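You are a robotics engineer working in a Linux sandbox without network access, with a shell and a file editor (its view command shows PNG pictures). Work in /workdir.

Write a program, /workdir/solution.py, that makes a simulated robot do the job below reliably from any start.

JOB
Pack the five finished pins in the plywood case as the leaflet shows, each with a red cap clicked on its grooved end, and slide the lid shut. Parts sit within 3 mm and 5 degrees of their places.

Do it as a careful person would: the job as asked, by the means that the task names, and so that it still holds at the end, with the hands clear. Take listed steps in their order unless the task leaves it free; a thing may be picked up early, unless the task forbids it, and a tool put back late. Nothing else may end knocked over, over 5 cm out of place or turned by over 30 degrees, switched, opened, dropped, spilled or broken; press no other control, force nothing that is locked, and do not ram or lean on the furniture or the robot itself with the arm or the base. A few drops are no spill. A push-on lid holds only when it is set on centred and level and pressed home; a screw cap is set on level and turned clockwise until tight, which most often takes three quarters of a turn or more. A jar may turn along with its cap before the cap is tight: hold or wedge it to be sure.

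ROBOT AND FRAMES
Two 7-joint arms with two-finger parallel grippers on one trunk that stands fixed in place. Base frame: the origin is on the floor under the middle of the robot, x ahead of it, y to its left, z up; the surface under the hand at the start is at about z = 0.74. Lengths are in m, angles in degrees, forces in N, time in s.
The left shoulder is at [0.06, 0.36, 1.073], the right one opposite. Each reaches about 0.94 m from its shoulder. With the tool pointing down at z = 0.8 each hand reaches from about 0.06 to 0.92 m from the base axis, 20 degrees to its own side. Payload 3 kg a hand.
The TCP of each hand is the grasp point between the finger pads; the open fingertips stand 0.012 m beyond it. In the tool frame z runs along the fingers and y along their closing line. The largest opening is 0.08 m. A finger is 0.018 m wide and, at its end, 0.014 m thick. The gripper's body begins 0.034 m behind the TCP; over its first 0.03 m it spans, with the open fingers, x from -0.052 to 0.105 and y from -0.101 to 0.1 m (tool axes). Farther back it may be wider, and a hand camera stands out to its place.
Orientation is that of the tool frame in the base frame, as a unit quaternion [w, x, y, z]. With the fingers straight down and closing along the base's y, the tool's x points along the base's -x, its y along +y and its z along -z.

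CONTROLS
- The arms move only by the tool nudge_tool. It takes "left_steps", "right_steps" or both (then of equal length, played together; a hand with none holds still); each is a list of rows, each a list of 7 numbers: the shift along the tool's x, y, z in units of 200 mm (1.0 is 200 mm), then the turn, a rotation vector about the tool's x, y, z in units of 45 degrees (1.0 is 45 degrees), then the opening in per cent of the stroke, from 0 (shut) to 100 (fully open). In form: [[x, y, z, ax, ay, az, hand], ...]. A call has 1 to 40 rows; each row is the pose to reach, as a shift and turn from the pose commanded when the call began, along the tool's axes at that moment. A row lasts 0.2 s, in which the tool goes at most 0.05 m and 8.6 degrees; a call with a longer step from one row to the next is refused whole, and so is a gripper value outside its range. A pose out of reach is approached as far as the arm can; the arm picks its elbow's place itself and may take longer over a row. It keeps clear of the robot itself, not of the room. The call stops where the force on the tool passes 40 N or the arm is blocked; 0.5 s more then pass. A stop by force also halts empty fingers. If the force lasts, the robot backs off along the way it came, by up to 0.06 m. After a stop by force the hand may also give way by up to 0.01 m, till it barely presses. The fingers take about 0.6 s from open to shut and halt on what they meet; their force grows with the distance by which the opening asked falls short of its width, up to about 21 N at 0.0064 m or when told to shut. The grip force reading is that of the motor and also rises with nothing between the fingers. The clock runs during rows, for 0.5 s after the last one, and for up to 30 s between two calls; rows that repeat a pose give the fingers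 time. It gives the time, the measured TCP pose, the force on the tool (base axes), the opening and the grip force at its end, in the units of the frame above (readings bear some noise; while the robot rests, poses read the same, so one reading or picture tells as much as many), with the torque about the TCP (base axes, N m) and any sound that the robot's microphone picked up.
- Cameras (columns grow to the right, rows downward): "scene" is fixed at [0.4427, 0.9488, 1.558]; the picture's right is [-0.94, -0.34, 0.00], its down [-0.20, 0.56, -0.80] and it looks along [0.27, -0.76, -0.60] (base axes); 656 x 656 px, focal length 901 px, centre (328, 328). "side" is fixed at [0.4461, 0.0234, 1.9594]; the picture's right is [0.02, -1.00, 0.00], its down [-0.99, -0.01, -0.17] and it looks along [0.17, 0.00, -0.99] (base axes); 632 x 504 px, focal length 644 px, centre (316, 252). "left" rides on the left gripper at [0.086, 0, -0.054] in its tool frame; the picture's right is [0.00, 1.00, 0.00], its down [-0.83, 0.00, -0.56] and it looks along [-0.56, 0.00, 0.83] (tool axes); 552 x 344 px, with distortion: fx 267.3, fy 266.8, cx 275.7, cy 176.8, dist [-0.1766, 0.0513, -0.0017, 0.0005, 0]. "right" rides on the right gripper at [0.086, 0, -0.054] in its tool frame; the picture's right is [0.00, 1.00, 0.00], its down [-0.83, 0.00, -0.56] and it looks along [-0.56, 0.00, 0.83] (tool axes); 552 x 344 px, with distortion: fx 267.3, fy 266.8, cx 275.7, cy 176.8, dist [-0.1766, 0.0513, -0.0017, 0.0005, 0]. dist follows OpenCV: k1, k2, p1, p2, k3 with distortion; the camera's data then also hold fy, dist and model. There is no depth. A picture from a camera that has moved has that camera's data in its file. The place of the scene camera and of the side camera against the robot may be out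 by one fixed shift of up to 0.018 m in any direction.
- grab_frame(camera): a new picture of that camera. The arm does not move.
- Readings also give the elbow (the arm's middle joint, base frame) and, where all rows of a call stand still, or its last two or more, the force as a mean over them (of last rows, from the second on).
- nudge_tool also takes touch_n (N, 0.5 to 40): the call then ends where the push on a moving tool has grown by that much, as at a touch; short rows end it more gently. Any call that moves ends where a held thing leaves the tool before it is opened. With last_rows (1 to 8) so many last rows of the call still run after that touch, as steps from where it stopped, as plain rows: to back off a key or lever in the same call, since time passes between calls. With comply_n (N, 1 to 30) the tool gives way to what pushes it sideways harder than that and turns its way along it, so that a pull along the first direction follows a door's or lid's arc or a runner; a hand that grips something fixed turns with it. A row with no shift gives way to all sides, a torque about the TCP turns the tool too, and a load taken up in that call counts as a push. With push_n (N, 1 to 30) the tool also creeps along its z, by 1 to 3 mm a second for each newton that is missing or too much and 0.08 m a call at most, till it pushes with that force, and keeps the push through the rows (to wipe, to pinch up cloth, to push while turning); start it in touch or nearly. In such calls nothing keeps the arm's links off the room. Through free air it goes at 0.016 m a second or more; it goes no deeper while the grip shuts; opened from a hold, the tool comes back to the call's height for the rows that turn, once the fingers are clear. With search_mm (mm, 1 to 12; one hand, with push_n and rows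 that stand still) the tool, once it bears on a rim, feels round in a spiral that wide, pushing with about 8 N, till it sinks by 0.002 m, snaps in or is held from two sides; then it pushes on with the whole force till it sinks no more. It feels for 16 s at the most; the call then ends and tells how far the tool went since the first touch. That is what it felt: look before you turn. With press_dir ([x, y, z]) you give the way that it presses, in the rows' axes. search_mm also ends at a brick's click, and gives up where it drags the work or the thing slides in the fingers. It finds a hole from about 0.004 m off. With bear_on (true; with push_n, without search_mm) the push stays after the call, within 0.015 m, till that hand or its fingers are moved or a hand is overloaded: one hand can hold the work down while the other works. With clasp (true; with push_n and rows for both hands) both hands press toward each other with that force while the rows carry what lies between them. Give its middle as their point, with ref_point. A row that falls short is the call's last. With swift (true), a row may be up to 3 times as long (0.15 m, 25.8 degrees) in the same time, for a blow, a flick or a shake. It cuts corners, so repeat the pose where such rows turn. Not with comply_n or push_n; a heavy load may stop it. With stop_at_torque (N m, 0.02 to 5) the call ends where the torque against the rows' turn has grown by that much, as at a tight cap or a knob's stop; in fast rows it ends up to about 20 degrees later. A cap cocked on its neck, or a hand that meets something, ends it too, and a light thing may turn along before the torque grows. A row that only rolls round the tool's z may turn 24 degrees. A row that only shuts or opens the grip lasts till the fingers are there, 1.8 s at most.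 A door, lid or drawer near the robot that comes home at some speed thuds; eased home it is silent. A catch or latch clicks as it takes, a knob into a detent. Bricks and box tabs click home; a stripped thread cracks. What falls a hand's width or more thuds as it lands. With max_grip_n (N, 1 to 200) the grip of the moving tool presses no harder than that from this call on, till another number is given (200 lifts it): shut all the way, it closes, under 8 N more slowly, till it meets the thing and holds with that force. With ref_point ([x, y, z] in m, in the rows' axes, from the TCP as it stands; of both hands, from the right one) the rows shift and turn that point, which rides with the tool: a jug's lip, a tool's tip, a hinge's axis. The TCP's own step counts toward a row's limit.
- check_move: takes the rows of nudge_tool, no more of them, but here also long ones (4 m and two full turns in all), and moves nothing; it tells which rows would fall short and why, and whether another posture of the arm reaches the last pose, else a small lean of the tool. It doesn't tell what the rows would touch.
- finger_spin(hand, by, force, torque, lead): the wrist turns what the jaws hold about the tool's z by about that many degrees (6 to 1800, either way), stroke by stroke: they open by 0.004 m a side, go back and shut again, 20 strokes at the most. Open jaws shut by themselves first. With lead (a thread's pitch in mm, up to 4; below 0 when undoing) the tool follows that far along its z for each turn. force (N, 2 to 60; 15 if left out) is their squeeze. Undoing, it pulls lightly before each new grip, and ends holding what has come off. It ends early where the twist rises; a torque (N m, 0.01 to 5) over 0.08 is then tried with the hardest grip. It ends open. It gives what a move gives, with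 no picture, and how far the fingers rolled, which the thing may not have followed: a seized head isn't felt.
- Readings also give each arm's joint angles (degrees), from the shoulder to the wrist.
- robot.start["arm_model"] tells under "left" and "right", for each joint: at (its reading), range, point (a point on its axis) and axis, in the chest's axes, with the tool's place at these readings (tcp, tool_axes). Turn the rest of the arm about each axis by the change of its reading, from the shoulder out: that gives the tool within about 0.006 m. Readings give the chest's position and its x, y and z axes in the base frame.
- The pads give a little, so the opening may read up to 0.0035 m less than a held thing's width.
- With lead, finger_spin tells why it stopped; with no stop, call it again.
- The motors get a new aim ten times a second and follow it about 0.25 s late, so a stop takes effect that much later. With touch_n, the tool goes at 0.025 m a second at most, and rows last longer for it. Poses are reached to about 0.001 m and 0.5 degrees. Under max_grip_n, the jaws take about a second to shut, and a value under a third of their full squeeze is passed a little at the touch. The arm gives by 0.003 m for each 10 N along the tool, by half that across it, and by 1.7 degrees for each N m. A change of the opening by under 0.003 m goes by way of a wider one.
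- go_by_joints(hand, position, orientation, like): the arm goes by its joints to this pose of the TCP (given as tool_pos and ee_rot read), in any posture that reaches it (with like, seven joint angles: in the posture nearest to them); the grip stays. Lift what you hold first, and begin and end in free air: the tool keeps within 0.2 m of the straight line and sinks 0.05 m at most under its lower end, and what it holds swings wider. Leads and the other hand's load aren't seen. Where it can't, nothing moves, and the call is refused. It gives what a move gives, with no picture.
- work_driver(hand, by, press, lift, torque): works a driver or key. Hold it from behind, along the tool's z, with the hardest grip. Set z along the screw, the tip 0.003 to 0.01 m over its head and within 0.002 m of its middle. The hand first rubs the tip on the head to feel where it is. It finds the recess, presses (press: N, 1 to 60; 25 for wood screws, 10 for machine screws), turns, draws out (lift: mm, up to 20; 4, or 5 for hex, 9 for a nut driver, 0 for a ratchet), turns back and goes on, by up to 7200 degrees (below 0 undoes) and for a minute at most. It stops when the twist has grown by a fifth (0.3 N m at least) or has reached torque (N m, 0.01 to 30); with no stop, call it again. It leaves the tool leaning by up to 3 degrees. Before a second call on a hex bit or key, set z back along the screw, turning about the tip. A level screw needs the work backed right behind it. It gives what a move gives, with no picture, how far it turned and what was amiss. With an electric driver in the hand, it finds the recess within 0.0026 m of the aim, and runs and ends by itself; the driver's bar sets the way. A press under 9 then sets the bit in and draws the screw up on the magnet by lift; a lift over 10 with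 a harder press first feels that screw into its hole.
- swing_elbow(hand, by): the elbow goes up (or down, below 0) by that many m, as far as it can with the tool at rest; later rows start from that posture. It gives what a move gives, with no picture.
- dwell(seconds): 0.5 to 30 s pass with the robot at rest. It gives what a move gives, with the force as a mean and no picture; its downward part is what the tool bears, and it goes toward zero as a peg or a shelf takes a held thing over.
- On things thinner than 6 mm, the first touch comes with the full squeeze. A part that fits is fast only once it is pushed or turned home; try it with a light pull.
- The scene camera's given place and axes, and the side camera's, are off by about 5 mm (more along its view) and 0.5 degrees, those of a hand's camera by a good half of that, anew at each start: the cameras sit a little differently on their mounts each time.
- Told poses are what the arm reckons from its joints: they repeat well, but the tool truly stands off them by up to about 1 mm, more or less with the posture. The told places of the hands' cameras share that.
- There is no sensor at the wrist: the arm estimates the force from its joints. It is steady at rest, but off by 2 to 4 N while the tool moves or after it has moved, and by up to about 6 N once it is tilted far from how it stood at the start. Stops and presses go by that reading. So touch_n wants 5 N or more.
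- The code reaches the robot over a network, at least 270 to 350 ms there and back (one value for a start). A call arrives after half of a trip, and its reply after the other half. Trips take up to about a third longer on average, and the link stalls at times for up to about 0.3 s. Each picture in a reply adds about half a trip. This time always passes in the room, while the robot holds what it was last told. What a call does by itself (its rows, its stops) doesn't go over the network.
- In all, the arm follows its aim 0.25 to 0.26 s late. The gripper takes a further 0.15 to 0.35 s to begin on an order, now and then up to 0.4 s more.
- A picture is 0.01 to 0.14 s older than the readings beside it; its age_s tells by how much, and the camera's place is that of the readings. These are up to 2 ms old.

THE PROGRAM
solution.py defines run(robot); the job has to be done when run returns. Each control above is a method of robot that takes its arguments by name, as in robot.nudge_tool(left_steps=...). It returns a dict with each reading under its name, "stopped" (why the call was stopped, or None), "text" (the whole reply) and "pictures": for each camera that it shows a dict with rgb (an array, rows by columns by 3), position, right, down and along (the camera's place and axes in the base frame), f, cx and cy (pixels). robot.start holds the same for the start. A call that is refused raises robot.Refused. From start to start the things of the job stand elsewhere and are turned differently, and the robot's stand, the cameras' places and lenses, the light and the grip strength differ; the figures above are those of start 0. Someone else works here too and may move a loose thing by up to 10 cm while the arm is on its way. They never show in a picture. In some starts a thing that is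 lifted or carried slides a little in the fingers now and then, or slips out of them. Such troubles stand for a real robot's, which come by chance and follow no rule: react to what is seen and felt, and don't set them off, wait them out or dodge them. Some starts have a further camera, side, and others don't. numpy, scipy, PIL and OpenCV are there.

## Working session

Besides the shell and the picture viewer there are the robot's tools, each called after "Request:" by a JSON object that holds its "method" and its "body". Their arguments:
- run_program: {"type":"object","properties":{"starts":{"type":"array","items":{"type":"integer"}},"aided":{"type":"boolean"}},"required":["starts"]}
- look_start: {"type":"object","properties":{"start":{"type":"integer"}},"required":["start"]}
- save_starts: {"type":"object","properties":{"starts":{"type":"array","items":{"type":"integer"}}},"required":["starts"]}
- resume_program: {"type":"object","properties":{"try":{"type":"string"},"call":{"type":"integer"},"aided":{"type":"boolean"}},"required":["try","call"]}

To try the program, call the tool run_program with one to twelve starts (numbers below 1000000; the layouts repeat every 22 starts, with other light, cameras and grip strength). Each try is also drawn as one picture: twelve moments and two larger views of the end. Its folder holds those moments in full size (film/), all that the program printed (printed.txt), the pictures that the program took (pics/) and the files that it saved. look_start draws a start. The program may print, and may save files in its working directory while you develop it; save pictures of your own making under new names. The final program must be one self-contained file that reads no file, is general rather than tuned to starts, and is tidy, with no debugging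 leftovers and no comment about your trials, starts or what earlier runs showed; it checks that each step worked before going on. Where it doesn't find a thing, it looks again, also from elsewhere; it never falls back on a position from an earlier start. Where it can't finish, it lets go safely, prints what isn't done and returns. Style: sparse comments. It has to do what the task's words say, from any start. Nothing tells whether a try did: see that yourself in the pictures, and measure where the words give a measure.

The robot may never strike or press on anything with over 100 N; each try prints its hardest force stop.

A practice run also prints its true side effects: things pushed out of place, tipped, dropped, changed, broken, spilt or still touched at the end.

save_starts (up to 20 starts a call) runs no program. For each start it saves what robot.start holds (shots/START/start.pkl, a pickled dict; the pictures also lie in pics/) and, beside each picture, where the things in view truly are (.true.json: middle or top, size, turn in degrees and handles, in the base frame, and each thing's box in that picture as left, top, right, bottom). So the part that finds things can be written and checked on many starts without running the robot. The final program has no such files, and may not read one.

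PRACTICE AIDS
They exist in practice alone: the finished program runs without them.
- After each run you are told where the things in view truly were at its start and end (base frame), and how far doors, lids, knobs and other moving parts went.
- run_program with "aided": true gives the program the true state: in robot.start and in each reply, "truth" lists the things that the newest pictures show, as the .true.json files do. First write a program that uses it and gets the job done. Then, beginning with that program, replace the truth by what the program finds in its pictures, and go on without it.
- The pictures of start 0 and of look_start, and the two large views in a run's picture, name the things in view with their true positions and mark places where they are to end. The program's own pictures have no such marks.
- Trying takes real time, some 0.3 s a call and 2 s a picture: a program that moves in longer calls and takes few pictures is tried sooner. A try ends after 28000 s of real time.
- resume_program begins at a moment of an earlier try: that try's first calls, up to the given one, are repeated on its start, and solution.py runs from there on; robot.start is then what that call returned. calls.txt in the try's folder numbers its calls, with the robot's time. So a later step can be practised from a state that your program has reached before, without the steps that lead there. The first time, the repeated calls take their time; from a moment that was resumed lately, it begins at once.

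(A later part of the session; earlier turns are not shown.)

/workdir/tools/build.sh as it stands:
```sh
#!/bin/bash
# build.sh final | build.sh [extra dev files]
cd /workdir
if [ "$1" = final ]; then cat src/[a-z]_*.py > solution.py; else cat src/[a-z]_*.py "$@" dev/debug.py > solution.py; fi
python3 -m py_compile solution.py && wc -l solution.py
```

```bash
cd /workdir && cat src/h_job.py
```

```text
# ---------------------------------------------------------------- moving about and looking

# Hand poses for looking: x, y toward the arm's own side, height, yaw toward that side.
CASE_VIEWS = [(660, 20, 290, 0), (740, 110, 230, 75), (790, 150, 230, 145)]
TABLE_VIEWS = [(800, 330, 260, 90), (545, 240, 280, 0), (660, 20, 290, 0), (760, 260, 290, 10), (600, 330, 260, 90),
               (700, 400, 300, 50), (700, 200, 260, 150)]
TABLE_PATCHES = [(x, y, TABLE + 30) for y in (100, -100, 300, -300, 480, -480) for x in (620, 840)]
SIDE_POSTURE, LAYING_POSTURE = (-35, 55, 40, 105, 135, 50, -25), (22, 60, 13, 70, -15, 51, -142)
REST_POSTURE, SWING_LEVEL = (0, -10, 0, 135, 0, 55, 0), TABLE + 290


class Scout:
    def __init__(self, robot):
        self.left, self.right, self.bench = Arm(robot, 'left'), Arm(robot, 'right'), Bench()
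        self.sides = {self.left: ('block', 'black comb', 'cap', 'capped pin'), self.right: ('case', 'lid', 'beech comb')}
        self.leads = {kind: [] for kind in KIT}

    def other(self, arm):
        return self.left if arm is self.right else self.right

    def arm_for(self, kind):
        return self.left if kind in self.sides[self.left] else self.right

    def park(self, arm):
        if apart(arm.tool, arm.rest) > 10:
            arm.travel(arm.rest, TABLE + 280)
        if arm.wound_up():
            arm.swing(arm.rest, REST_POSTURE, 1)

    def upright(self, arm):
        if arm.tool[2, 2] > -0.5:
            arm.rise(SWING_LEVEL)
            arm.swing(at((690, 100, SWING_LEVEL), pitched(0, 0)), LAYING_POSTURE)

    def go(self, arm, goal, level=None):
        self.park(self.other(arm))
        if arm.wound_up():
            self.park(arm)
        arm.travel(goal, level or self.bench.level(arm.tool, goal))

    def look_from(self, arm, tool, level=None):
        if not arm.load:
            arm.jaws = 80.0
        self.go(arm, tool, level)
        return arm.look()

    def view(self, arm, x, y, height, yaw):
        return self.look_from(arm, on_table(x, arm.sign * y, -arm.sign * yaw) @ shift(z=height) @ DOWN, TABLE + 225)

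    def calibrate(self, arm):
        shots = [self.view(arm, *view) for view in CASE_VIEWS]
        for shot in shots:
            for seen in find(shot, arm.table, 'case', (760, 0), 300)[:1]:
                mount, case, scatter = calibrate(shots, seen.pose)
                if case.score > 0.65 and scatter < 0.6:
                    arm.mount = mount
                    self.bench.loose = [thing for thing in self.bench.loose if thing.kind != 'case'] + [case]
                    return
        raise Setback('the case is not plain to see')

    def survey(self, arm, kinds):
        for view in TABLE_VIEWS:
            if any(map(self.bench.missing, kinds)):
                self.bench.collect(self.view(arm, *view), arm.table, kinds)

    def doubt(self, thing):
        """Note that a part has to be looked for anew; the case and the block are looked for at once."""
        bench, kind = self.bench, thing.kind
        thing = thing if kind in STRAYS else bench.one(kind)
        bench.loose = [other for other in bench.loose if other is not thing]
        if kind in STRAYS:
            self.leads[kind] = [(*thing.middle()[:2, 3], TABLE + 30)] + self.leads[kind][:1]
            return
        try:
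            self.survey(self.arm_for(kind), [kind])
            self.survey(self.other(self.arm_for(kind)), [kind])
        finally:
            bench.loose += [thing] * bench.missing(kind)

    def review(self, shots, parts=()):
        """Whether those packed parts, and the packed pins in plain view, sit in their places."""
        bench, before = self.bench, len(self.bench.packed)
        for part in list(bench.packed):
            there = Thing(part.kind, bench.one('case').pose @ part.pose)
            axis = apply(there.pose, [(6, 0, z) for z in range(5, 150, 10)])
            plain = part.kind == 'capped pin' and any(shot.sees(axis, bench.around(part)).mean() > 0.7 for shot in shots)
            if (plain or part in parts) and not bench.sits(shots, part):
                bench.packed.remove(part)
                self.doubt(there)
        return len(bench.packed) == before

    def look_round(self, place, height):
        """Three pictures of a place from different sides, from no lower than the height."""
        arm, shots = self.left if place[1] > -30 else self.right, []
        for yaw in (0, 75, 150):
            tools = [on_table(min(place[0], 850), place[1], -arm.sign * yaw) @ shift(-0.22 * h, 0, h) @ DOWN
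                     for h in range(height, 331, 15)]
            tool = next(tool for tool in map(arm.within_reach, tools) if clearance(tool, 80, self.bench.cloud()) > 40)
            shots.append(self.look_from(arm, tool, max(tool[2, 3], self.bench.level(arm.tool, tool))))
        for thing in self.bench.loose:
            if np.hypot(*thing.pose[:2, 3] - place[:2]) < 250:
                with suppress(Setback):
                    self.bench.confirm(arm, thing, 6, max(shots, key=lambda shot: shot.sees(thing.cloud()).mean()))
        return shots, arm.table

    def hunt(self, kind):
        """Look for a missing part where it was last, then all over the table: from afar first, then closely."""
        bench = self.bench
        for place in self.leads[kind] + TABLE_PATCHES:
            seen = find_stray(*self.look_round(place, 260), kind, place, bench.around())
            if seen or place in self.leads[kind]:
                place = (*seen.middle()[:2, 3], place[2]) if seen else place
                shots, table = self.look_round(place, 135)
                if not bench.claim(shots, kind):
                    seen = find_stray(shots, table, kind, place, bench.around())
                    if not seen:
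                        continue
                    bench.loose.append(seen)
                return self.review(shots)
        raise Impasse(f'a {kind} is nowhere to be seen')

    def account(self):
        """Find whatever is not accounted for."""
        for arm, kinds in self.sides.items():
            if arm.mount is ORIGIN:
                self.calibrate(arm)
                self.survey(arm, kinds)
        if self.bench.missing('block'):
            self.survey(self.right, ['block'])
            self.survey(self.left, ['block'])
        if self.bench.missing('block'):
            raise Impasse('the block with the pins is nowhere to be seen')
        for kind in STRAYS:
            while self.bench.missing(kind) > 0:
                self.hunt(kind)


# ---------------------------------------------------------------- taking and putting down

class Handler(Scout):
    def __init__(self, robot):
        super().__init__(robot)
        self.tools, self.home, self.shunned = work_tools(self.left, self.right), None, []

    def choose_grasp(self, things):
        arm = self.arm_for(things[0].kind)
        grasps = [best_grasp(hand, thing, self.bench.cloud(thing), self.shunned)
                  for thing in things for hand in ([arm] if thing.stands() and thing.pose[1, 3] * arm.sign > 0 else self.sides)]
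        return max(filter(None, grasps), key=lambda grasp: grasp.merit + 12 * (grasp.arm is arm), default=None)

    def grasp(self, arm, thing):
        """Look at a thing from just above it and close the fingers on it."""
        for _ in range(4):
            grasp = best_grasp(arm, thing, self.bench.cloud(thing), self.shunned)
            if not grasp:
                raise Setback(f'the {thing.kind} cannot be grasped where it is')
            before, arm.jaws = thing.pose, grasp.hold.opening
            self.go(arm, thing.pose @ grasp.hold.tool @ shift(z=-50))
            self.bench.confirm(arm, thing, 6)
            if apart(before, thing.pose) < 4:
                break
        else:
            raise Setback(f'the {thing.kind} does not stay where it is', thing)
        tool = thing.pose @ grasp.hold.tool
        try:
            arm.move(tool @ shift(z=-28))
            if not arm.move(tool, step=5, touch=10):
                raise Setback(f'the fingers met something by the {thing.kind}')
            arm.close_on(copy(grasp.hold.load))
        except Setback as setback:
            self.shunned.append(tool)
            raise Setback(str(setback), thing) from None

    def take(self, arm, thing):
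        self.grasp(arm, thing)
        self.bench.loose.remove(thing)
        self.lift(arm)

    def lift(self, arm):
        if arm.load.kind == 'lid':
            case = self.bench.one('case').pose
            x, y, z = (inv(case) @ arm.held().pose)[:3, 3]
            if -163 < x < 0 and abs(y) < 8 and abs(z - LEDGE) < 4:
                arm.move(case @ shift(x=-166 - x) @ inv(case) @ arm.tool, step=5, touch=20)
        arm.move(arm.within_reach(raised(arm.tool, 40)), step=20)

    def check_load(self, arm, shot):
        """Measure how the load sits between the fingers."""
        seen, slips = fit_held(shot, arm.load.kind, arm.load.grip)
        if seen.score < SLIPS[seen.kind].least:
            raise Setback(f'the {seen.kind} is not plain to see in the fingers')
        arm.load.grip = inv(arm.tool) @ seen.pose
        if np.any(slips > (13, 4.5, 8)):
            raise Setback(f'the {seen.kind} has shifted in the fingers')

    def put_down(self, arm, case_goal=None):
        tool = free_spot(self.bench, arm, self.bench.one('case').pose if case_goal is None else case_goal)
        self.go(arm, raised(tool, 20))
        arm.move(raised(tool, -0.5), step=4, touch=8)
        part = Thing(arm.load.kind, squared(arm.load.kind, tool @ arm.load.grip))
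        arm.let_go(10)
        self.bench.loose.append(part)
        if part.kind == 'cap' and not part.stands():
            self.doubt(part)

    def hand_over(self, giver):
        """Pass a comb that is held from its side or from below to the other hand."""
        taker, kind = self.other(giver), giver.load.kind
        giving, taking, load = meeting(giver, taker)
        self.go(giver, giving, giving[2, 3] + 40)
        taker.jaws = load.width + 24
        taker.travel(taking @ shift(z=-55), TABLE + 280)
        seen = fit([taker.look()], kind, giver.held().pose, (2, 4, 2, 3, 1, 3), (3, 8, 3, 0, 0, 0), SHAPES[kind].middle)
        if seen.score > SEARCHES[kind].least:
            taking = seen.pose @ inv(giver.held().pose) @ taking
        taker.move(taking @ shift(z=-28))
        if not taker.move(taking, step=5, touch=10):
            raise Setback(f'the fingers met something by the {kind}')
        taker.close_on(load)
        giver.let_go(24, 60)
        self.park(giver)
        return taker

    def rake(self, bar):
        """Draw a bar that is out of reach nearer with the tips of the open fingers. False if there is no way."""
        arm, bench = self.left if bar.middle()[1, 3] > 0 else self.right, self.bench
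        plan = rake_plan(arm, bar, bench)
        if plan:
            self.look_from(arm, shift(-45, 0, 65) @ hook(bar, *plan[:3]))
            bench.confirm(arm, bar, 6)
            plan = rake_plan(arm, bar, bench)
        if not plan:
            return False
        along, skew, pitch, move = plan
        start = hook(bar, along, skew, pitch, HOOK_GAP)
        arm.move(shift(-20, 0, 50) @ start, raised(start, 22))
        if not arm.move(start, step=5, touch=8):
            raise Setback(f'the fingers met something behind the {bar.kind}', bar)
        if skew:
            arm.move(hook(bar, along, skew, pitch, -SKEW_PULL), step=4, touch=20)
        else:
            way = [hook(dragged(bar, slid(ORIGIN, move, t)), along, 0, pitch + t * (30 - pitch)) for t in (0, 0.3, 0.6, 1)]
            arm.move(*way, step=5, touch=20)
        bar.pose = dragged(bar, move).pose
        arm.move(shift(2, 0, 3) @ arm.tool, raised(arm.tool, 50), shift(-45, 0, 70) @ arm.tool, step=20)
        bench.confirm(arm, bar, 8)
        return True

    def drag(self, thing):
        """Slide a thing out into the open with the shut fingers bearing on it. False if there is no way."""
        plan = drag_plan(self.sides, thing, self.bench)
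        if not plan:
            return False
        arm, start, slide = plan
        arm.jaws = 0.0
        self.go(arm, raised(start, 25))
        self.doubt(thing)
        if not arm.move(raised(start, -6), step=3, touch=6):
            arm.move(shift(*slide) @ arm.tool, step=6, push_n=8, press_dir=(-arm.tool[2, :3]).tolist())
            self.doubt(Thing(thing.kind, shift(*slide) @ thing.pose))
        arm.move(arm.within_reach(raised(arm.tool, 40)), step=20)
        return True

    def tackle(self, things):
        """Take one of the things, or move one to where it can be taken. False if there is no way."""
        grasp, nearest = self.choose_grasp(things), min(things, key=lambda thing: thing.middle()[0, 3])
        if (not grasp or grasp.hold.cost > AWKWARD) and self.rake(nearest):
            return True
        if not grasp:
            return self.drag(nearest)
        self.take(grasp.arm, grasp.thing)
        return True

    def fetch(self, kind):
        """Get a part into a hand as it has to be held for packing; returns that arm. What has fallen comes first."""
        for _ in range(10):
            self.account()
            things = self.bench.all(kind)
            groups = [[thing for thing in things if thing.stands() == stands] for stands in (False, True)]
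            if not any(map(self.tackle, filter(None, groups))):
                raise Setback(f'no {kind} can be grasped where it is', *things[:1])
            for arm in [arm for arm in self.sides if arm.load]:
                while arm.load.pass_on:
                    arm = self.hand_over(arm)
                if arm.load.handy:
                    return arm
                self.put_down(arm)
        raise Setback(f'no {kind} can be grasped as it has to be')

    def bring_case(self):
        """Slide the case to where both arms reach all of it."""
        arm, case = self.right, self.bench.one('case')
        for _ in range(4):
            if workable(self.bench, self.tools, case.pose, 8):
                return case
            goal, blockers = work_place(self.bench, self.tools)
            for thing in blockers:
                grasp = self.choose_grasp([thing])
                if not grasp:
                    raise Setback(f"the {thing.kind} cannot be taken out of the case's way", thing)
                self.take(grasp.arm, thing)
                self.put_down(grasp.arm, goal)
            before = case.pose
            self.grasp(arm, case)
            if apart(before, case.pose) < 10 or not in_the_way([t for t in self.bench.loose if t is not case], case.pose, goal):
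                self.home = case.pose if self.home is None else self.home
                arm.move(raised(arm.holding(goal), 0.5), step=12)
                case.pose = goal
            arm.let_go(20)
            arm.move(case.pose @ across(arm, -30, 0, 130))
            self.bench.confirm(arm, case, 12)
        raise Setback('the case does not stay within reach')

    def hover(self, arm, thing, over):
        """Hold the load over a thing and measure both; over() gives the tool's pose."""
        for _ in range(3):
            before = thing.pose
            self.go(arm, over())
            shot = arm.look()
            self.check_load(arm, shot)
            self.bench.confirm(arm, thing, 4, shot)
            if thing.kind == 'case' and not workable(self.bench, self.tools, thing.pose, 14):
                raise Setback('the case is out of reach')
            if apart(before, thing.pose) < 6:
                return shot
        raise Setback(f'the {thing.kind} does not stay where it is', thing)

    def draw_back(self):
        """Bring the hands clear. They keep a part that they hold."""
        for arm in sorted(self.sides, key=lambda arm: bool(arm.load)):
            if arm.tool[2, 3] < TABLE + 220:
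                if arm.load and arm.load.kind != 'case':
                    self.lift(arm)
                else:
                    arm.let_go(10 if arm.jaws == 0 else 0, 30)
                arm.rise(TABLE + 225)
            self.upright(arm)
            if arm.at_a_limit():
                arm.swing(arm.rest, REST_POSTURE, 1)

    def empty_hands(self):
        for arm in self.sides:
            if arm.load:
                self.put_down(arm)
```

```bash
cd /workdir && cat src/i_job.py; cat dev/debug.py; cat dev/x_drag.py dev/x_lay2.py dev/x_cfg.py; cat tools/tr.sh
```

```text
# ---------------------------------------------------------------- the leaflet's steps

class Job(Handler):
    def check_packed(self, arm, part):
        shot = arm.look()
        self.bench.packed.append(part)
        with suppress(Setback):
            self.bench.confirm(arm, self.bench.one('case'), 6, shot)
        if not self.review([shot], [part]):
            raise Setback(f'not all is in its place after the {part.kind} was let go')

    def pack_comb(self, part):
        case, kind = self.bring_case(), part.kind
        arm, (slot, _, seat) = self.fetch(kind), part.pose[:3, 3]
        self.hover(arm, case, lambda: arm.holding(case.pose @ shift(slot, 0, RIM + 25)))

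        def by_end(gap, height, tilt, aside=0.0):
            end = shift(slot + aside, arm.sign * (INNER_Y - gap), height) @ turn(x=-arm.sign * tilt)
            return arm.holding(case.pose @ end @ shift(y=-arm.sign * 84.5))

        # One end goes in first and keeps nudging its wall, so that the other clears rim and ledge.
        # A beech comb is then turned level; a black one levels itself, turning between the pads.
        low = 42.0 if kind == 'beech comb' else 29.0
        tilt = np.degrees(np.arcsin((RIM + 7 - low) / 169))
        overhang, lever = 16 * np.sin(np.radians(tilt)), 84.5 + arm.load.grip[0, 3]
        if kind == 'beech comb':
            way = [by_end(overhang + 1.5, low, tilt),
                   *[by_end(overhang * (1 - t) - 2 - t, low - t, tilt * (1 - t)) for t in np.linspace(0, 1, 4)],
                   by_end(-2.4, low - 2, 0), by_end(-2.4, seat - 3, 0)]
        else:
            nudges = (-1.5, low + 2), (1.5, low), (4, seat - 2.5 - lever * np.sin(np.radians(tilt)))
            way = [by_end(overhang - nudge, height, tilt, max(0, nudge) * slot / INNER_Y) for nudge, height in nudges]
        arm.move(by_end(overhang + 2.5, RIM + 6, tilt), step=15)
        arm.move(by_end(overhang + 2.5, 42, tilt), *way, step=3, touch=16)

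        def proud():
            return apply(arm.tool, (0, 0, 6))[2] - apply(inv(arm.load.grip), (0, 0, 6))[2] - TABLE - seat

        for _ in range(2):
            if kind == 'black comb' and proud() > 8:
                arm.move(raised(arm.tool, 3))
                nudge = shift(*2 * unit(case.pose[:3, :2] @ (slot, arm.sign * INNER_Y)))
                arm.move(nudge @ nudge @ arm.tool, nudge @ nudge @ nudge @ raised(arm.tool, -proud() - 2), step=3, touch=16)
        # A comb that bears on the tops of the ribs slips in between them once it is free.
        if proud() > 16:
            raise Setback(f'the {kind} does not go down in its slot')
        arm.let_go(8, 60)
        arm.move(raised(arm.tool, 40), case.pose @ shift(slot - 20, 0, 135) @ DOWN)
        self.check_packed(arm, part)

    def cap_pin(self):
        arm, bench = self.fetch('cap'), self.bench
        block = bench.one('block')

        def over(pin, height):
            facing = turn(z=heading(block.pose) - 15 - arm.yaw_and_lean(arm.holding(ORIGIN))[0])
            return arm.holding(at(apply(pin, (0, 0, PIN_LENGTH + height)), facing))

        shot = self.hover(arm, block, lambda: over(bench.hole(bench.drawn), 24))
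        pin = fit([shot], 'pin', bench.hole(bench.drawn), (1, 1, 0, 1.5, 1.5, 0), (0, 0, 0, 2, 2, 0), others=[block, arm.held()])
        if pin.score < 0.55:
            raise Setback('the next pin is not plain to see', block)
        arm.move(over(pin.pose, 5), step=10)
        arm.settle(over(pin.pose, 5))
        arm.move(over(pin.pose, -18), step=5, touch=12)
        if 'snap' not in arm.heard:
            raise Setback('the cap did not click')
        bench.capped = True
        arm.let_go(10)

    def side_pose(self, pin):
        obstacles = np.concatenate([t.cloud() for t in self.bench.around() if apart(t.pose, pin) > 3 or t.kind == 'block'])
        tools = [at(pin[:3, 3], turn(z=azimuth + 180)) @ inv(PIN_GRIP) for azimuth in (-50, -60, -40, -70, -30)]
        return max(tools, key=lambda tool: min(4, *[clearance(tool @ shift(z=-back), 36, obstacles) for back in (0, 45)]))

    def draw_pin(self):
        """Take the capped pin out of the block from the side and turn it level."""
        arm, bench = self.left, self.bench
        block, hole = bench.one('block'), bench.hole(bench.drawn)
        ready = self.side_pose(hole) @ shift(z=-45)
        self.park(self.right)
        arm.jaws = 36.0
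        arm.rise(SWING_LEVEL)
        arm.swing(raised(ready, SWING_LEVEL - ready[2, 3]), SIDE_POSTURE)
        arm.move(ready)
        pin = fit([arm.look()], 'capped pin', hole, (3, 3, 0.5, 1.5, 1.5, 0), (3, 3, 0, 0, 0, 0), others=[block])
        if pin.score < 0.6:
            raise Setback('the capped pin is not where it was', block)
        tool = shift(*apply(pin.pose, (0, 0, 82)) - apply(hole, (0, 0, 82))) @ ready @ shift(z=45)
        arm.move(tool @ shift(z=-25))
        if not arm.move(tool, step=5, touch=10):
            raise Setback('the fingers met something by the pin', block)
        arm.close_on(Load('capped pin', PIN_GRIP, 12.0))
        bench.drawn, bench.capped = bench.drawn + 1, False
        arm.move(raised(arm.tool, 35), step=10)
        self.upright(arm)
        return arm

    def pack_pin(self, part):
        bench, case = self.bench, self.bench.one('case')
        # A pin that has fallen out of the fingers' reach waits until the block is empty, unless it is in the case.
        loose = [pin for pin in bench.all(part.kind)
                 if not bench.pins() or covers(case.pose, case.shape.size, pin.cloud(), 0) or self.choose_grasp([pin])]
        if not loose and not bench.capped:
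            self.cap_pin()
        case = self.bring_case()
        arm, release = self.fetch(part.kind) if loose else self.draw_pin(), pin_release(part.pose[1, 3])
        self.hover(arm, case, lambda: arm.holding(case.pose @ raised(release, 65)))
        tool = arm.holding(case.pose @ release)
        arm.move(raised(tool, 38), step=15)
        arm.settle(raised(tool, 38), 0.5)
        if not arm.move(tool, step=5, touch=8):
            raise Setback('the hand met something on the way into the case')
        arm.let_go(3.7, 65)
        self.check_packed(arm, part)

    def shut_lid(self, part):
        case, bench = self.bring_case(), self.bench
        arm = self.fetch('lid')

        def by_nose(x, height, dip=0.0):
            return arm.holding(case.pose @ shift(x, 0, LEDGE + height) @ turn(y=dip) @ shift(x=-83.5))

        self.hover(arm, case, lambda: by_nose(150, 60))
        arm.move(by_nose(-83, 40), by_nose(-83, 10, 2))
        arm.move(by_nose(-83, -1, 2), step=4)
        arm.move(by_nose(-68, -0.5, 2), by_nose(-55, 0.5), by_nose(INNER_X + 2, 0.5), step=5, touch=20)
        for _ in range(3):
            shot = arm.look()
            bench.confirm(arm, case, 6, shot)
            if bench.sits([shot], part):
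                break
            arm.move(by_nose(INNER_X + 4, 0.5), step=5, touch=25)
        else:
            raise Setback('the lid does not shut')
        self.push_home(arm, case)
        arm.let_go(16, 70)
        self.check_packed(arm, part)

    def push_home(self, arm, case):
        """Push the case back to where it stood, by the handle of its shut lid."""
        if self.home is None or (inv(case.pose) @ self.home)[0, 3] < 5:
            return
        others = [thing for thing in self.bench.loose if thing is not case]
        for pose in (slid(case.pose, self.home, part) for part in np.linspace(1, 0.1, 19)):
            tool = pose @ inv(case.pose) @ arm.tool
            if arm.stretch(tool) < EASY_STRETCH and not in_the_way(others, case.pose, pose, 2):
                arm.move(tool, step=8)
                case.pose = pose
                return

    def pack_next(self):
        part = self.bench.todo()[0]
        {'capped pin': self.pack_pin, 'lid': self.shut_lid}.get(part.kind, self.pack_comb)(part)

    def work(self):
        """Pack part after part; after a setback draw back, empty the hands and see where things are."""
        setbacks, doubted, unsettled = Counter(), [], False
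        while self.bench.todo():
            try:
                if unsettled:
                    self.draw_back()
                    while doubted:
                        self.doubt(doubted.pop())
                    self.empty_hands()
                self.account()
                unsettled = False
                if self.bench.todo():
                    self.pack_next()
            except Setback as setback:
                print(f'Setback: {setback}.')
                unsettled = True
                doubted += filter(None, [setback.doubted])
                setbacks[len(self.bench.packed)] += 1
                if max(setbacks.values()) > 8 or sum(setbacks.values()) > 24:
                    raise Impasse('there were too many setbacks') from None

    def finish(self):
        for step in (self.draw_back, self.empty_hands, self.draw_back):
            with suppress(Setback):
                step()


def run(robot):
    job = Job(robot)
    try:
        job.work()
    except Impasse as reason:
        left = Counter(part.kind for part in job.bench.todo())
        print(f'Not done, as {reason}. Still to go in: ' + ', '.join(f'{count} x {kind}' for kind, count in left.items()) + '.')
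    job.finish()


import pickle as _pk, sys as _sys, time as _time
np.set_printoptions(precision=1, suppress=True, linewidth=220)
_LOG = []; _OUT = open('trace.txt', 'w'); _N = [0]; _SNAP = {}; _JOB = [None]
def _where(depth=2):
    f = _sys._getframe(depth); names = []
    while f and len(names) < 3:
        n = f.f_code.co_name
        if not n.startswith(('_', '<')) and n not in ('move', 'play', 'go_by_joints', 'read', 'work', 'pack_next', 'look_from', 'refit'): names.append(n)
        f = f.f_back
    return '<'.join(names)
def note(*a):
    print(*a, file=_OUT); _OUT.flush()
def _show(p): return np.r_[p[:3, 3] - [0, 0, TABLE], untwist(p)[3:]]
_read, _look, _fit = Arm.read, Arm.look, fit
def _r(self, reply):
    _N[0] += 1
    try: _read(self, reply)
    finally:
        y, l = self.yaw_and_lean(self.tool)
        note('%3d %5.1f' % (_N[0] - 2, reply['time_s']), self.side[0], _where(), self.tool[:3, 3] - [0, 0, TABLE], 'yaw %.1f' % y, l[:2], 'w %.1f' % self.opening,
             'F', np.array(reply[self.side + '_contact_force']), 'q', *self.joints.round().astype(int), self.heard, (self.stopped or '')[:130])
def _state(job):
    b = job.bench
    return dict(loose=[(t.kind, t.pose, t.score) for t in b.loose], packed=[SEATING.index(p) for p in b.packed], drawn=b.drawn, capped=b.capped, home=job.home,
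                leads={k: list(v) for k, v in job.leads.items()}, arms=[(a.mount, a.table, a.jaws, a.load and (a.load.kind, a.load.grip, a.load.width, a.load.handy, a.load.pass_on)) for a in (job.left, job.right)])
def _l(self):
    before = self.tool; shot = _look(self); _N[0] += 1
    shot.number = _N[0] - 2
    _LOG.append(dict(n=shot.number, side=self.side, opening=self.opening, mount=self.mount, table=self.table, truth=_TRUTH[0], where=_where(), fits=[],
                     state=_JOB[0] and _state(_JOB[0])))
    shot.entry = _LOG[-1]
    note('%3d LOOK' % shot.number, self.side[0], _where(), 'drift', untwist(inv(before) @ self.tool)[:3])
    return shot
_TRUTH = [None]
def _p(self):
    r = self.robot.grab_frame(camera=self.side); _TRUTH[0] = r.get('truth'); return r['pictures'][self.side]
Arm.picture = _p
_NAMES = {'case': ('case', 29), 'lid': ('lid', 12), 'beech comb': ('beech', 10), 'black comb': ('black', 8.5), 'cap': ('cap', 9), 'pin': ('pin', 75), 'capped pin': ('pin', 75)}
def _true(t):
    if not _TRUTH[0] or t.kind not in _NAMES: return ''
    name, h = _NAMES[t.kind]; c = apply(t.pose, (0, 0, h))
    T = [o for o in _TRUTH[0] if name in o['name']]
    if not T: return ''
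    o = min(T, key=lambda o: np.linalg.norm(1000 * np.array(o['centre']) - c))
    return 'ERR %s tilt %s/%.0f' % (c - 1000 * np.array(o['centre']), o['tilt'], np.degrees(np.arccos(t.pose[2, 2].clip(-1, 1)))) + ('' if 'pin' in t.kind or t.kind == 'cap' else ' yaw %.1f' % (heading(t.pose) - o['yaw'] - 90))
def _tell(shots, t, guess, ab=np.eye(4)):
    for shot in shots:
        if hasattr(shot, 'entry'): shot.entry['fits'].append((t.kind, t.pose, t.score))
    note('      fit', _where(3), t.kind, _show(t.pose), 'd', untwist(inv(guess @ ab) @ t.pose @ ab), '%.2f' % t.score, _true(t))
    return t
def fit(shots, kind, guess, give, spans=None, about=ORIGIN, others=()):
    t = _fit(shots, kind, guess, give, spans, about, others)
    f = _sys._getframe(1)
    if {f.f_code.co_name, f.f_back.f_code.co_name} & {'fit_held', 'refit', 'find_stray'}: return t
    return _tell(shots, t, guess, about)
_fit_held, _refit, _find_stray = fit_held, refit, find_stray
def fit_held(shot, kind, grip):
    t, s = _fit_held(shot, kind, grip)
    return _tell([shot], t, shot.tool @ grip, inv(grip) @ shift(z=4)), s
def refit(shot, thing, slack, others):
    return _tell([shot], _refit(shot, thing, slack, others), thing.pose, thing.shape.middle)
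def find_stray(shots, table, kind, place, known):
    t0 = _time.time(); t = _find_stray(shots, table, kind, place, known)
    shots[-1].entry['stray'] = (kind, place, [(k.kind, k.pose) for k in known])
    note('      STRAY', kind, np.array(place), 'found' if t else 'none', '%.0fs' % (_time.time() - t0))
    return t and _tell(shots, t, t.pose)
Arm.read, Arm.look = _r, _l
_init, _next, _draw_back = Job.__init__, Job.pack_next, Job.draw_back
def _i(self, robot):
    _init(self, robot); _JOB[0] = self
    s = globals().get('RESUME')
    if s:
        s = _pk.loads(s); b = self.bench; _N[0] += s['n']
        b.loose, b.packed, b.drawn, b.capped, self.home, self.leads = [Thing(*t) for t in s['loose']], [SEATING[k] for k in s['packed']], s['drawn'], s['capped'], s['home'], s['leads']
        for a, (mount, table, jaws, load) in zip((self.left, self.right), s['arms']):
            a.mount, a.table, a.jaws, a.load = mount, table, jaws, load and Load(*load[:3], *(load[3:] if len(load) > 4 else ()))
def _n(self):
    _SNAP[_N[0] - 2] = dict(_state(self), n=_N[0] - 2); note('      SNAP', _N[0] - 2, self.bench.todo()[0].kind, len(self.bench.packed))
    _next(self)
Job.__init__, Job.pack_next = _i, _n
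_tackle, _hunt = Handler.tackle, Scout.hunt
def _snap(self, why):
    _SNAP[_N[0] - 2] = dict(_state(self), n=_N[0] - 2); note('      SNAP', _N[0] - 2, why)
def _t(self, things):
    if not things[0].stands(): _snap(self, 'tackle ' + things[0].kind)
    return _tackle(self, things)
def _h(self, kind):
    _snap(self, 'hunt ' + kind); return _hunt(self, kind)
Handler.tackle, Scout.hunt = _t, _h
_print = print
def print(*a, **k):
    if 'file' not in k: _print('[%d]' % (_N[0] - 2), *a); _print('#####', *a, file=_OUT)
    else: _print(*a, **k)
_run = run
def run(robot):
    try: _run(robot)
    finally: _pk.dump(_LOG, open('log.pkl', 'wb')); _pk.dump(_SNAP, open('snap.pkl', 'wb'))

_tk = Handler.tackle; _DR = Counter(); _fr = free_run; _bg = best_grasp
def _t2(self, things):
    global best_grasp
    t = things[0]; _DR[t.kind] += _LAID[t.kind] > 0
    if _DR[t.kind] == 1:
        t = min(things, key=lambda o: np.linalg.norm(o.middle()[:2, 3] - self.leads[o.kind][0][:2])); p0 = t.middle()
        best_grasp = lambda arm, th, *a: _bg(arm, th, *a) if apart(th.middle(), p0) > 35 else None
        plan = drag_plan(self.sides, t, self.bench)
        print('FORCED DRAG', t.kind, _show(p0).round(), plan and (plan[0].side, _show(plan[1]).round(), plan[2].round()))
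        try: ok = self.drag(t)
        finally: best_grasp = _bg
        if ok: return True
    return _tk(self, things)
Handler.tackle = _t2

# lay a part in a given pose relative to a thing (release from just above), then doubt it
_fetch = Handler.fetch; _LAID = Counter()
def _lay(self, arm, kind):
    plan = LAY.get(kind, []); k = _LAID[kind]; _LAID[kind] += 1
    if k < len(plan) and plan[k]:
        ref, x, y, z, yaw, tilt = plan[k]
        base = turn(y=90) @ turn(z=180) if kind == 'capped pin' else ORIGIN
        self.look_from(arm, self.bench.one('case').pose @ across(arm, 0, 0, 230)); self.bench.confirm(arm, self.bench.one('case'), 6); self.bring_case
        R = ORIGIN @ shift(z=TABLE) if ref is None else self.bench.one(ref).pose
        tool = arm.holding(R @ shift(x, y, z) @ turn(z=yaw) @ turn(y=tilt) @ base @ inv(SHAPES[kind].middle))
        self.go(arm, raised(tool, 30)); arm.move(tool, step=6, touch=8)
        part = arm.held(); arm.let_go(10)
        print('LAID', kind, _show(part.pose).round())
        raise Setback('laid', part)
    return arm
Handler.fetch = lambda self, kind: _lay(self, _fetch(self, kind), kind)
_draw = Job.draw_pin
Job.draw_pin = lambda self: _lay(self, _draw(self), 'capped pin')
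_pack_next2 = Job.pack_next
def _pn(self):
    if len(self.bench.packed) >= STOP_AT: raise Impasse('test')
    _pack_next2(self)
Job.pack_next = _pn

LAY = {'beech comb': [('case', 118, -40, 30, 0, -30)], 'cap': [('block', -50, 20, 20, 0, 0)], 'capped pin': [('case', 0, 115, 30, 0, 0)]}
STOP_AT = 3
#!/bin/bash
# tr.sh rundir [from] [to] : compact trace
awk -v a=${2:-0} -v b=${3:-99999} '$1 ~ /^[0-9]+$/ {n=$1} n>=a && n<=b' $1/trace.txt | sed 's/  */ /g; s/<run//g; s/stopped in row/STOP/; s/\[ /[/g; s/-0\. /0 /g; s/\. / /g' | cut -c1-${W:-175}
```

```bash
cd /workdir && cp -r src /tmp/src_031 && tools/build.sh final && cat runs/030_start21/printed.txt | head -40; W=170 tools/tr.sh runs/030_start21 95 175 | grep -v -e LOOK -e look_round -e 'fit ' | head -70
```

```text
1902 solution.py
[55] LAID beech comb [788. -98.  43.   2. -30.   6.]
[55] Setback: laid.
[70] FORCED DRAG beech comb [858. -89.   7.  -1. -88.  -1.] ('right', array([ 862., -136.,   26., -175.,  -23.,  -23.]), array([-75., 130.,   0.]))
[223] Setback: no beech comb can be grasped as it has to be.
[326] Setback: no beech comb can be grasped as it has to be.
[339] Setback: the right arm did not get there (None).
[340] Setback: the right arm did not get there (None).
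[371] Setback: the left arm did not get there (stopped in row 14 (left hand): the force on the tool passed its limit at 40 N (the readings are from after the stop); the commanded pose is now the measured one).
Traceback (most recent call last):
  File "solution.py", line 2042, in run
    try: _run(robot)
         ~~~~^^^^^^^
  File "solution.py", line 1898, in run
    job.work()
    ~~~~~~~~^^
  File "solution.py", line 1880, in work
    self.pack_next()
    ~~~~~~~~~~~~~~^^
  File "solution.py", line 2025, in _n
    _next(self)
    ~~~~~^^^^^^
  File "solution.py", line 1928, in _pn
    _pack_next2(self)
    ~~~~~~~~~~~^^^^^^
  File "solution.py", line 1865, in pack_next
    {'capped pin': self.pack_pin, 'lid': self.shut_lid}.get(part.kind, self.pack_comb)(part)
    ~~~~~~~~~~~~~~~~~~~~~~~~~~~~~~~~~~~~~~~~~~~~~~~~~~~~~~~~~~~~~~~~~~~~~~~~~~~~~~~~~~^^^^^^
  File "solution.py", line 1816, in pack_pin
    self.cap_pin()
    ~~~~~~~~~~~~^^
  File "solution.py", line 1763, in cap_pin
    arm, bench = self.fetch('cap'), self.bench
                 ~~~~~~~~~~^^^^^^^
  File "solution.py", line 1922, in <lambda>
    Handler.fetch = lambda self, kind: _lay(self, _fetch(self, kind), kind)
                                                  ~~~~~~^^^^^^^^^^^^
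100 278.5 r hand_over<fetch<pack_comb [627.1 -16 204.3] yaw 180.4 [44.9 0.3] w 36.0 F [-2.3 1.5 -0.6] q 0 27 28 112 52 37 -198 
101 280.1 r set_jaws<close_on<hand_over [627.2 -16.2 204.3] yaw 180.4 [44.9 0.3] w 11.1 F [-2.4 1.3 -0.7] q 0 27 28 112 52 37 -198 
102 281.7 l set_jaws<let_go<hand_over [532.1 -1.5 202.5] yaw 0.1 [-45 -0.] w 43.2 F [-0.6 1.6 -0.1] q -36 36 71 132 25 14 1 
103 283.8 l let_go<hand_over<fetch [532 40.7 244.7] yaw 0.1 [-45 -0.] w 43.2 F [-0.5 2.2 0.4] q -52 31 82 135 26 22 0 
104 287.7 l travel<park<hand_over [499.9 479.9 311.1] yaw -0.1 [0 -0.2] w 43.2 F [-0.4 -0.6 0.1] q -133 28 122 136 -27 62 5 
105 293.1 l swing<park<hand_over [500.1 479.7 309.6] yaw 0.0 [0 -0.2] w 43.2 F [-0.3 -0.6 0.8] q -7 -14 -8 138 -2 56 -14 
106 299.8 r travel<go<put_down [596.3 153.2 41.7] yaw 59.9 [0 -0.2] w 11.1 F [0.4 2.1 -1.3] q 51 57 -10 74 10 50 -21 
107 302.0 r put_down<fetch<pack_comb [596.4 153.6 22.7] yaw 59.9 [0.2 -0.3] w 11.1 F [0 1.7 1.4] q 50 59 -9 73 10 48 -21 
108 303.5 r set_jaws<let_go<put_down [596.4 153.6 21.4] yaw 59.9 [0.2 0.1] w 21.1 F [0.1 1.4 0.1] q 50 60 -9 72 11 49 -21 
109 305.4 r let_go<put_down<fetch [596.4 153.6 60.9] yaw 59.9 [0.2 0.3] w 21.1 F [-0.4 1.6 -0.4] q 50 55 -9 75 10 51 -21 
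110 310.9 r travel<go<grasp [850.8 -290.9 74.7] yaw 108.2 [2.2 -7.9] w 32.1 F [1.1 2.2 -0.1] q 9 60 -7 64 10 48 -108 
112 313.5 r grasp<take<tackle [852.1 -288.4 49.5] yaw 107.5 [2.6 -7.5] w 32.1 F [-0.6 2.4 0.4] q 9 64 -6 62 10 47 -108 
113 315.6 r grasp<take<tackle [855.9 -286.7 22.4] yaw 108.0 [2.6 -7.7] w 32.1 F [0.7 1.9 -0.4] q 8 68 -6 58 10 46 -108 
114 317.1 r set_jaws<close_on<grasp [855.8 -286.2 22.2] yaw 108.0 [2.3 -7.8] w 11.2 F [0.9 2.3 -1.2] q 9 68 -6 58 10 46 -107 
115 318.9 r lift<take<tackle [855.5 -286.6 62.2] yaw 108.0 [2.3 -7.8] w 11.2 F [1.1 2.5 0 ] q 9 63 -6 61 9 48 -107 
116 322.2 r travel<go<hover [682.4 -79.1 105.4] yaw 98.1 [0 -0.] w 11.2 F [0.1 2.2 -1.6] q 31 40 -8 95 7 45 -78 
118 326.3 r pack_comb [683.6 -76.1 92.9] yaw 98.2 [7.1 1 ] w 11.2 F [0.9 2.2 -1.1] q 28 41 -5 96 15 42 -85 
119 333.5 r pack_comb [682.7 -80.1 26.9] yaw 97.9 [-0.2 0.1] w 11.2 F [-2.1 0.3 7 ] q 31 49 -8 93 9 39 -79 
120 336.1 r set_jaws<let_go<pack_comb [682.6 -80.1 26.9] yaw 97.9 [-0.2 0.2] w 19.4 F [0.9 1.7 -1.2] q 31 49 -8 93 9 39 -79 
121 338.2 r let_go<pack_comb [682.4 -80.2 82.9] yaw 97.9 [-0.2 0.2] w 19.4 F [1 1.9 -1.1] q 32 42 -8 95 8 44 -78 
122 342.1 r pack_comb [661 -66.2 134.7] yaw 8.1 [0.1 0 ] w 19.4 F [1.9 1.2 -1.4] q 48 37 -24 99 20 48 6 
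 SNAP 123 beech comb 1
124 347.5 r travel<go<grasp [596.1 153.5 72.3] yaw 60.1 [0 -0.2] w 32.3 F [1.2 2.2 -0.3] q 52 54 -12 75 12 52 -22 
126 350.1 r grasp<take<tackle [597.4 154.6 49.9] yaw 59.6 [0.2 0.4] w 32.3 F [1.1 1.2 -1.3] q 52 57 -11 73 12 51 -22 
127 352.1 r grasp<take<tackle [596.5 153 22.2] yaw 60.0 [0.1 -0.1] w 32.3 F [0.4 1.7 -0.7] q 53 60 -12 73 14 49 -23 
128 353.6 r set_jaws<close_on<grasp [596.4 153 22.3] yaw 60.0 [-0.1 -0.1] w 11.1 F [1 1.6 -0.6] q 53 60 -12 73 14 49 -23 
129 355.5 r lift<take<tackle [596.4 153.2 61.4] yaw 60.0 [-0.1 -0.1] w 11.1 F [0.2 2.9 -1.1] q 53 56 -13 75 13 51 -23 
130 358.9 r travel<go<put_down [596.7 153.6 42.7] yaw 60.0 [-0.1 -0.1] w 11.1 F [1.2 1.7 0 ] q 52 58 -12 74 13 50 -22 
131 361.0 r put_down<fetch<pack_comb [596 153.6 22 ] yaw 60.0 [-0.1 -0.1] w 11.1 F [1.7 2 0.6] q 52 60 -11 73 13 49 -22 
132 362.5 r set_jaws<let_go<put_down [595.3 153.5 21 ] yaw 60.1 [0 -0.2] w 21.1 F [1.9 1.2 -0.6] q 52 60 -11 73 13 48 -22 
133 364.4 r let_go<put_down<fetch [595.4 153.2 61 ] yaw 60.0 [0 -0.2] w 21.1 F [0.4 1.2 -1.3] q 52 55 -11 75 12 51 -22 
134 367.6 r travel<go<grasp [595.6 153.7 72.3] yaw 60.1 [-0.1 -0.1] w 32.1 F [1.3 1.6 0.5] q 53 54 -12 75 13 52 -22 
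136 370.2 r grasp<take<tackle [596.6 154.6 50.3] yaw 60.1 [-0.1 -0.1] w 32.1 F [0.4 1.3 0.5] q 52 57 -12 74 13 51 -22 
137 372.3 r grasp<take<tackle [596.2 154.6 22.2] yaw 59.5 [0 0.4] w 32.1 F [0.5 0.7 0.2] q 52 60 -11 72 13 49 -22 
138 373.8 r set_jaws<close_on<grasp [596.2 154.6 22.1] yaw 59.6 [-0.1 0.4] w 11.2 F [0.1 1 0.2] q 52 60 -11 72 13 49 -22 
139 375.7 r lift<take<tackle [595.6 154.1 61.5] yaw 59.5 [-0.1 0.4] w 11.1 F [0.8 1.6 -1.8] q 52 56 -11 74 12 52 -22 
140 379.1 r travel<go<put_down [596 153.6 42.2] yaw 60.1 [0.4 -0.2] w 11.1 F [0.8 1.5 -0.9] q 52 57 -12 74 13 49 -23 
141 381.3 r put_down<fetch<pack_comb [596.2 153.5 22.1] yaw 60.1 [-0.1 -0.1] w 11.1 F [-0.5 2.2 1.1] q 52 60 -11 72 13 49 -22 
142 382.9 r set_jaws<let_go<put_down [595.9 153.2 21.3] yaw 60.1 [-0.1 -0.1] w 21.1 F [-0.4 2.9 -0.2] q 52 60 -11 73 13 49 -22 
143 384.7 r let_go<put_down<fetch [595.9 153 61 ] yaw 60.1 [-0.1 -0.1] w 21.1 F [1.2 2.4 -1.5] q 52 55 -12 75 12 51 -22 
144 387.9 r travel<go<grasp [596.2 154 72 ] yaw 60.1 [-0.1 -0.1] w 32.1 F [0 2.7 -1.6] q 53 54 -13 75 13 52 -23 
146 390.6 r grasp<take<tackle [595.9 152.8 50 ] yaw 60.1 [0.3 0 ] w 32.1 F [-0.6 2.1 -0.7] q 53 56 -12 75 13 50 -23 
147 392.8 r grasp<take<tackle [596.1 153.9 22.6] yaw 60.1 [-0.1 0.1] w 32.1 F [0.5 1.2 -0.3] q 52 60 -12 72 13 49 -23 
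148 394.3 r set_jaws<close_on<grasp [595.6 154.2 22.6] yaw 60.1 [-0.3 0.1] w 11.1 F [-0.4 2.5 0.5] q 52 60 -12 72 13 49 -22 
149 396.0 r lift<take<tackle [596 153.9 62.3] yaw 60.1 [-0.3 0.1] w 11.1 F [0.5 2.1 -0.9] q 52 56 -12 74 12 52 -22 
150 399.4 r travel<go<put_down [595.9 153.1 41.3] yaw 60.1 [0.3 0 ] w 11.1 F [0.6 0.8 -1.2] q 52 57 -11 74 12 50 -22 
151 401.3 r put_down<fetch<pack_comb [596.2 153.7 22.8] yaw 60.1 [0.3 0 ] w 11.1 F [0.2 1.5 1.6] q 51 60 -11 73 12 48 -22 
152 403.2 r set_jaws<let_go<put_down [596.3 153.6 21.8] yaw 60.1 [0.1 0.1] w 21.1 F [0.2 1.4 -0.3] q 51 60 -11 73 12 48 -22 
153 405.1 r let_go<put_down<fetch [596 153.6 61.8] yaw 60.1 [0.1 0.1] w 21.1 F [1.3 2.5 -1.1] q 53 55 -13 75 14 51 -23 
154 408.2 r travel<go<grasp [596.1 153.4 72.1] yaw 60.2 [-0.1 -0.1] w 32.1 F [1.8 0.9 -0.8] q 53 54 -12 75 12 52 -22 
156 410.9 r grasp<take<tackle [596.5 153.8 50.2] yaw 59.6 [-0.1 -0.1] w 32.1 F [1 1.2 -1.2] q 52 57 -12 74 13 51 -22 
157 413.0 r grasp<take<tackle [595.5 152.5 21.5] yaw 59.6 [-0.1 -0.1] w 32.1 F [0.8 2.6 -0.4] q 52 60 -11 73 13 49 -22 
158 414.7 r set_jaws<close_on<grasp [595.3 152.6 21.6] yaw 60.1 [-0.1 -0.1] w 11.1 F [0.8 1.9 -0.1] q 52 60 -11 73 13 48 -22 
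159 416.4 r lift<take<tackle [595.7 152.6 61.8] yaw 60.1 [-0.1 -0.1] w 11.1 F [-0.4 1.2 -1.4] q 52 55 -11 75 12 51 -22 
160 419.9 r travel<go<put_down [596.4 153.1 41.9] yaw 59.6 [0 0.3] w 11.1 F [0.7 2.3 -0.6] q 52 58 -12 74 14 50 -22 
161 422.0 r put_down<fetch<pack_comb [595.4 153.9 22 ] yaw 60.1 [0 -0.3] w 11.1 F [0.1 1.3 -1.2] q 52 60 -12 73 13 48 -23 
162 423.8 r set_jaws<let_go<put_down [595.4 153.9 22 ] yaw 60.1 [0 -0.3] w 21.1 F [0 1.2 -1.2] q 52 60 -12 73 13 48 -23 
163 425.7 r let_go<put_down<fetch [595 153.4 61.9] yaw 60.1 [0 -0.3] w 21.1 F [-0.1 1.7 -1.3] q 53 55 -12 75 12 51 -22 
164 428.9 r travel<go<grasp [596.5 153.2 72 ] yaw 60.1 [0.3 0 ] w 32.1 F [1.5 2.1 -1 ] q 52 54 -12 75 12 52 -22 
166 431.4 r grasp<take<tackle [596 154.7 49.8] yaw 59.6 [-0.2 0.1] w 32.1 F [1.1 2 -1 ] q 52 57 -11 74 12 51 -22 
167 433.6 r grasp<take<tackle [595.8 154.4 22.1] yaw 60.1 [0.4 0.1] w 32.1 F [0.6 1.6 -0.6] q 52 60 -12 72 14 49 -23 
168 435.0 r set_jaws<close_on<grasp [595.8 154.4 22.1] yaw 60.1 [0.4 0.1] w 11.1 F [0.3 2.1 -0.8] q 52 60 -12 72 14 49 -23 
169 436.7 r lift<take<tackle [595.5 154.3 61.8] yaw 60.1 [0.2 0.1] w 11.1 F [1.1 2.4 -1.1] q 53 55 -12 75 13 51 -23 
170 440.1 r travel<go<put_down [596 153.1 42.8] yaw 59.7 [-0.1 -0.5] w 11.1 F [1.2 1.5 -1 ] q 52 57 -12 74 12 50 -22 
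171 442.2 r put_down<fetch<pack_comb [596.7 154.4 21.9] yaw 60.3 [0.1 -0.1] w 11.1 F [0.6 3 0.9] q 52 60 -11 72 12 49 -22 
172 444.1 r set_jaws<let_go<put_down [596.3 153.8 21.1] yaw 60.3 [0.1 0.6] w 21.1 F [-0.1 2.8 -1 ] q 51 60 -10 72 13 49 -23 
```

Request:
{"method": "run_program", "body": {"starts": [121,124]}}

```text
start 121: the program ran to its end; ended at 783 s after 351 calls; force stops 0; side effects: none; picture: runs/031_start121/film.png
truly, at the start (base frame, m): plywood case middle [0.789, -0.021, 0.769], turned -106.0 degrees; beech comb middle [0.797, -0.297, 0.75], turned -92.0 degrees; black comb middle [0.847, 0.243, 0.748], turned -87.0 degrees; beech comb middle [0.845, -0.273, 0.75], turned -91.0 degrees; black comb middle [0.919, 0.207, 0.748], turned -87.0 degrees; finished steel pin middle [0.727, 0.335, 0.823], turned -79.0 degrees; finished steel pin middle [0.735, 0.291, 0.823], turned -79.0 degrees; finished steel pin middle [0.744, 0.247, 0.823], turned -79.0 degrees; finished steel pin middle [0.753, 0.202, 0.823], turned -79.0 degrees; finished steel pin middle [0.761, 0.158, 0.823], turned -79.0 degrees; sliding plywood lid middle [0.655, -0.293, 0.752], turned -108.0 degrees; red end cap middle [0.619, 0.349, 0.749], turned -83.0 degrees; red end cap middle [0.591, 0.282, 0.749], turned -99.0 degrees; red end cap middle [0.568, 0.222, 0.749], turned -66.0 degrees; red end cap middle [0.638, 0.213, 0.749], turned -109.0 degrees; red end cap middle [0.597, 0.089, 0.749], turned -51.0 degrees
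truly, at the end (base frame, m): plywood case middle [0.701, -0.027, 0.769], turned -105.0 degrees; beech comb middle [0.737, -0.037, 0.756], turned -105.0 degrees; black comb middle [0.737, -0.037, 0.775], turned 75.0 degrees; beech comb middle [0.664, -0.017, 0.756], turned -105.0 degrees; black comb middle [0.664, -0.017, 0.775], turned -105.0 degrees; finished steel pin middle [0.715, 0.035, 0.766], turned -105.0 degrees; finished steel pin middle [0.682, -0.088, 0.766], turned -105.0 degrees; finished steel pin middle [0.707, 0.005, 0.766], turned -105.0 degrees; finished steel pin middle [0.689, -0.057, 0.766], turned -105.0 degrees; finished steel pin middle [0.697, -0.026, 0.766], turned -105.0 degrees; sliding plywood lid middle [0.697, -0.025, 0.798], turned -105.0 degrees; red end cap middle [0.756, -0.075, 0.766], turned -105.0 degrees; red end cap middle [0.773, -0.014, 0.766], turned -105.0 degrees; red end cap middle [0.748, -0.106, 0.766], turned -105.0 degrees; red end cap middle [0.782, 0.017, 0.766], turned -105.0 degrees; red end cap middle [0.764, -0.044, 0.766], turned 75.0 degrees
Setback: the case is not where it was.
Setback: not all is in its place after the black comb was let go.

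start 124: the program ran to its end; ended at 1567 s after 653 calls; force stops 0; side effects: none; picture: runs/031_start124/film.png
truly, at the start (base frame, m): plywood case middle [0.781, -0.022, 0.769], turned -118.0 degrees; beech comb middle [0.782, -0.263, 0.75], turned -92.0 degrees; black comb middle [0.852, 0.252, 0.748], turned -89.0 degrees; beech comb middle [0.932, -0.261, 0.75], turned -77.0 degrees; black comb middle [0.907, 0.217, 0.748], turned -101.0 degrees; finished steel pin middle [0.7, 0.338, 0.823], turned -84.0 degrees; finished steel pin middle [0.705, 0.294, 0.823], turned -84.0 degrees; finished steel pin middle [0.71, 0.249, 0.823], turned -84.0 degrees; finished steel pin middle [0.715, 0.204, 0.823], turned -84.0 degrees; finished steel pin middle [0.72, 0.159, 0.823], turned -84.0 degrees; sliding plywood lid middle [0.657, -0.318, 0.752], turned -80.0 degrees; red end cap middle [0.678, 0.394, 0.749], turned -79.0 degrees; red end cap middle [0.563, 0.237, 0.749], turned -61.0 degrees; red end cap middle [0.55, 0.168, 0.749], turned -87.0 degrees; red end cap middle [0.627, 0.214, 0.749], turned -124.0 degrees; red end cap middle [0.626, 0.055, 0.749], turned -70.0 degrees
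truly, at the end (base frame, m): plywood case middle [0.707, 0.065, 0.769], turned -118.0 degrees; beech comb middle [0.74, 0.046, 0.756], turned -119.0 degrees; black comb middle [0.74, 0.046, 0.775], turned 62.0 degrees; beech comb middle [0.673, 0.082, 0.756], turned 62.0 degrees; black comb middle [0.669, 0.08, 0.793], turned 64.0 degrees; finished steel pin middle [0.735, 0.121, 0.766], turned -118.0 degrees; finished steel pin middle [0.674, 0.009, 0.766], turned -118.0 degrees; finished steel pin middle [0.719, 0.094, 0.766], turned -118.0 degrees; finished steel pin middle [0.69, 0.037, 0.766], turned -118.0 degrees; finished steel pin middle [0.704, 0.065, 0.766], turned -118.0 degrees; sliding plywood lid middle [0.657, -0.318, 0.752], turned -80.0 degrees; red end cap middle [0.765, 0.033, 0.766], turned 62.0 degrees; red end cap middle [0.735, -0.024, 0.766], turned -119.0 degrees; red end cap middle [0.796, 0.089, 0.766], turned -119.0 degrees; red end cap middle [0.75, 0.004, 0.766], turned -118.0 degrees; red end cap middle [0.779, 0.061, 0.766], turned -118.0 degrees
Setback: not all is in its place after the black comb was let go.
Setback: not all is in its place after the black comb was let go.
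Setback: not all is in its place after the black comb was let go.
Setback: not all is in its place after the black comb was let go.
Setback: not all is in its place after the black comb was let go.
Setback: not all is in its place after the black comb was let go.
Setback: not all is in its place after the black comb was let go.
Setback: not all is in its place after the black comb was let go.
Setback: not all is in its place after the black comb was let go.
Not done, as there were too many setbacks. Still to go in: 1 x black comb, 1 x lid.
```

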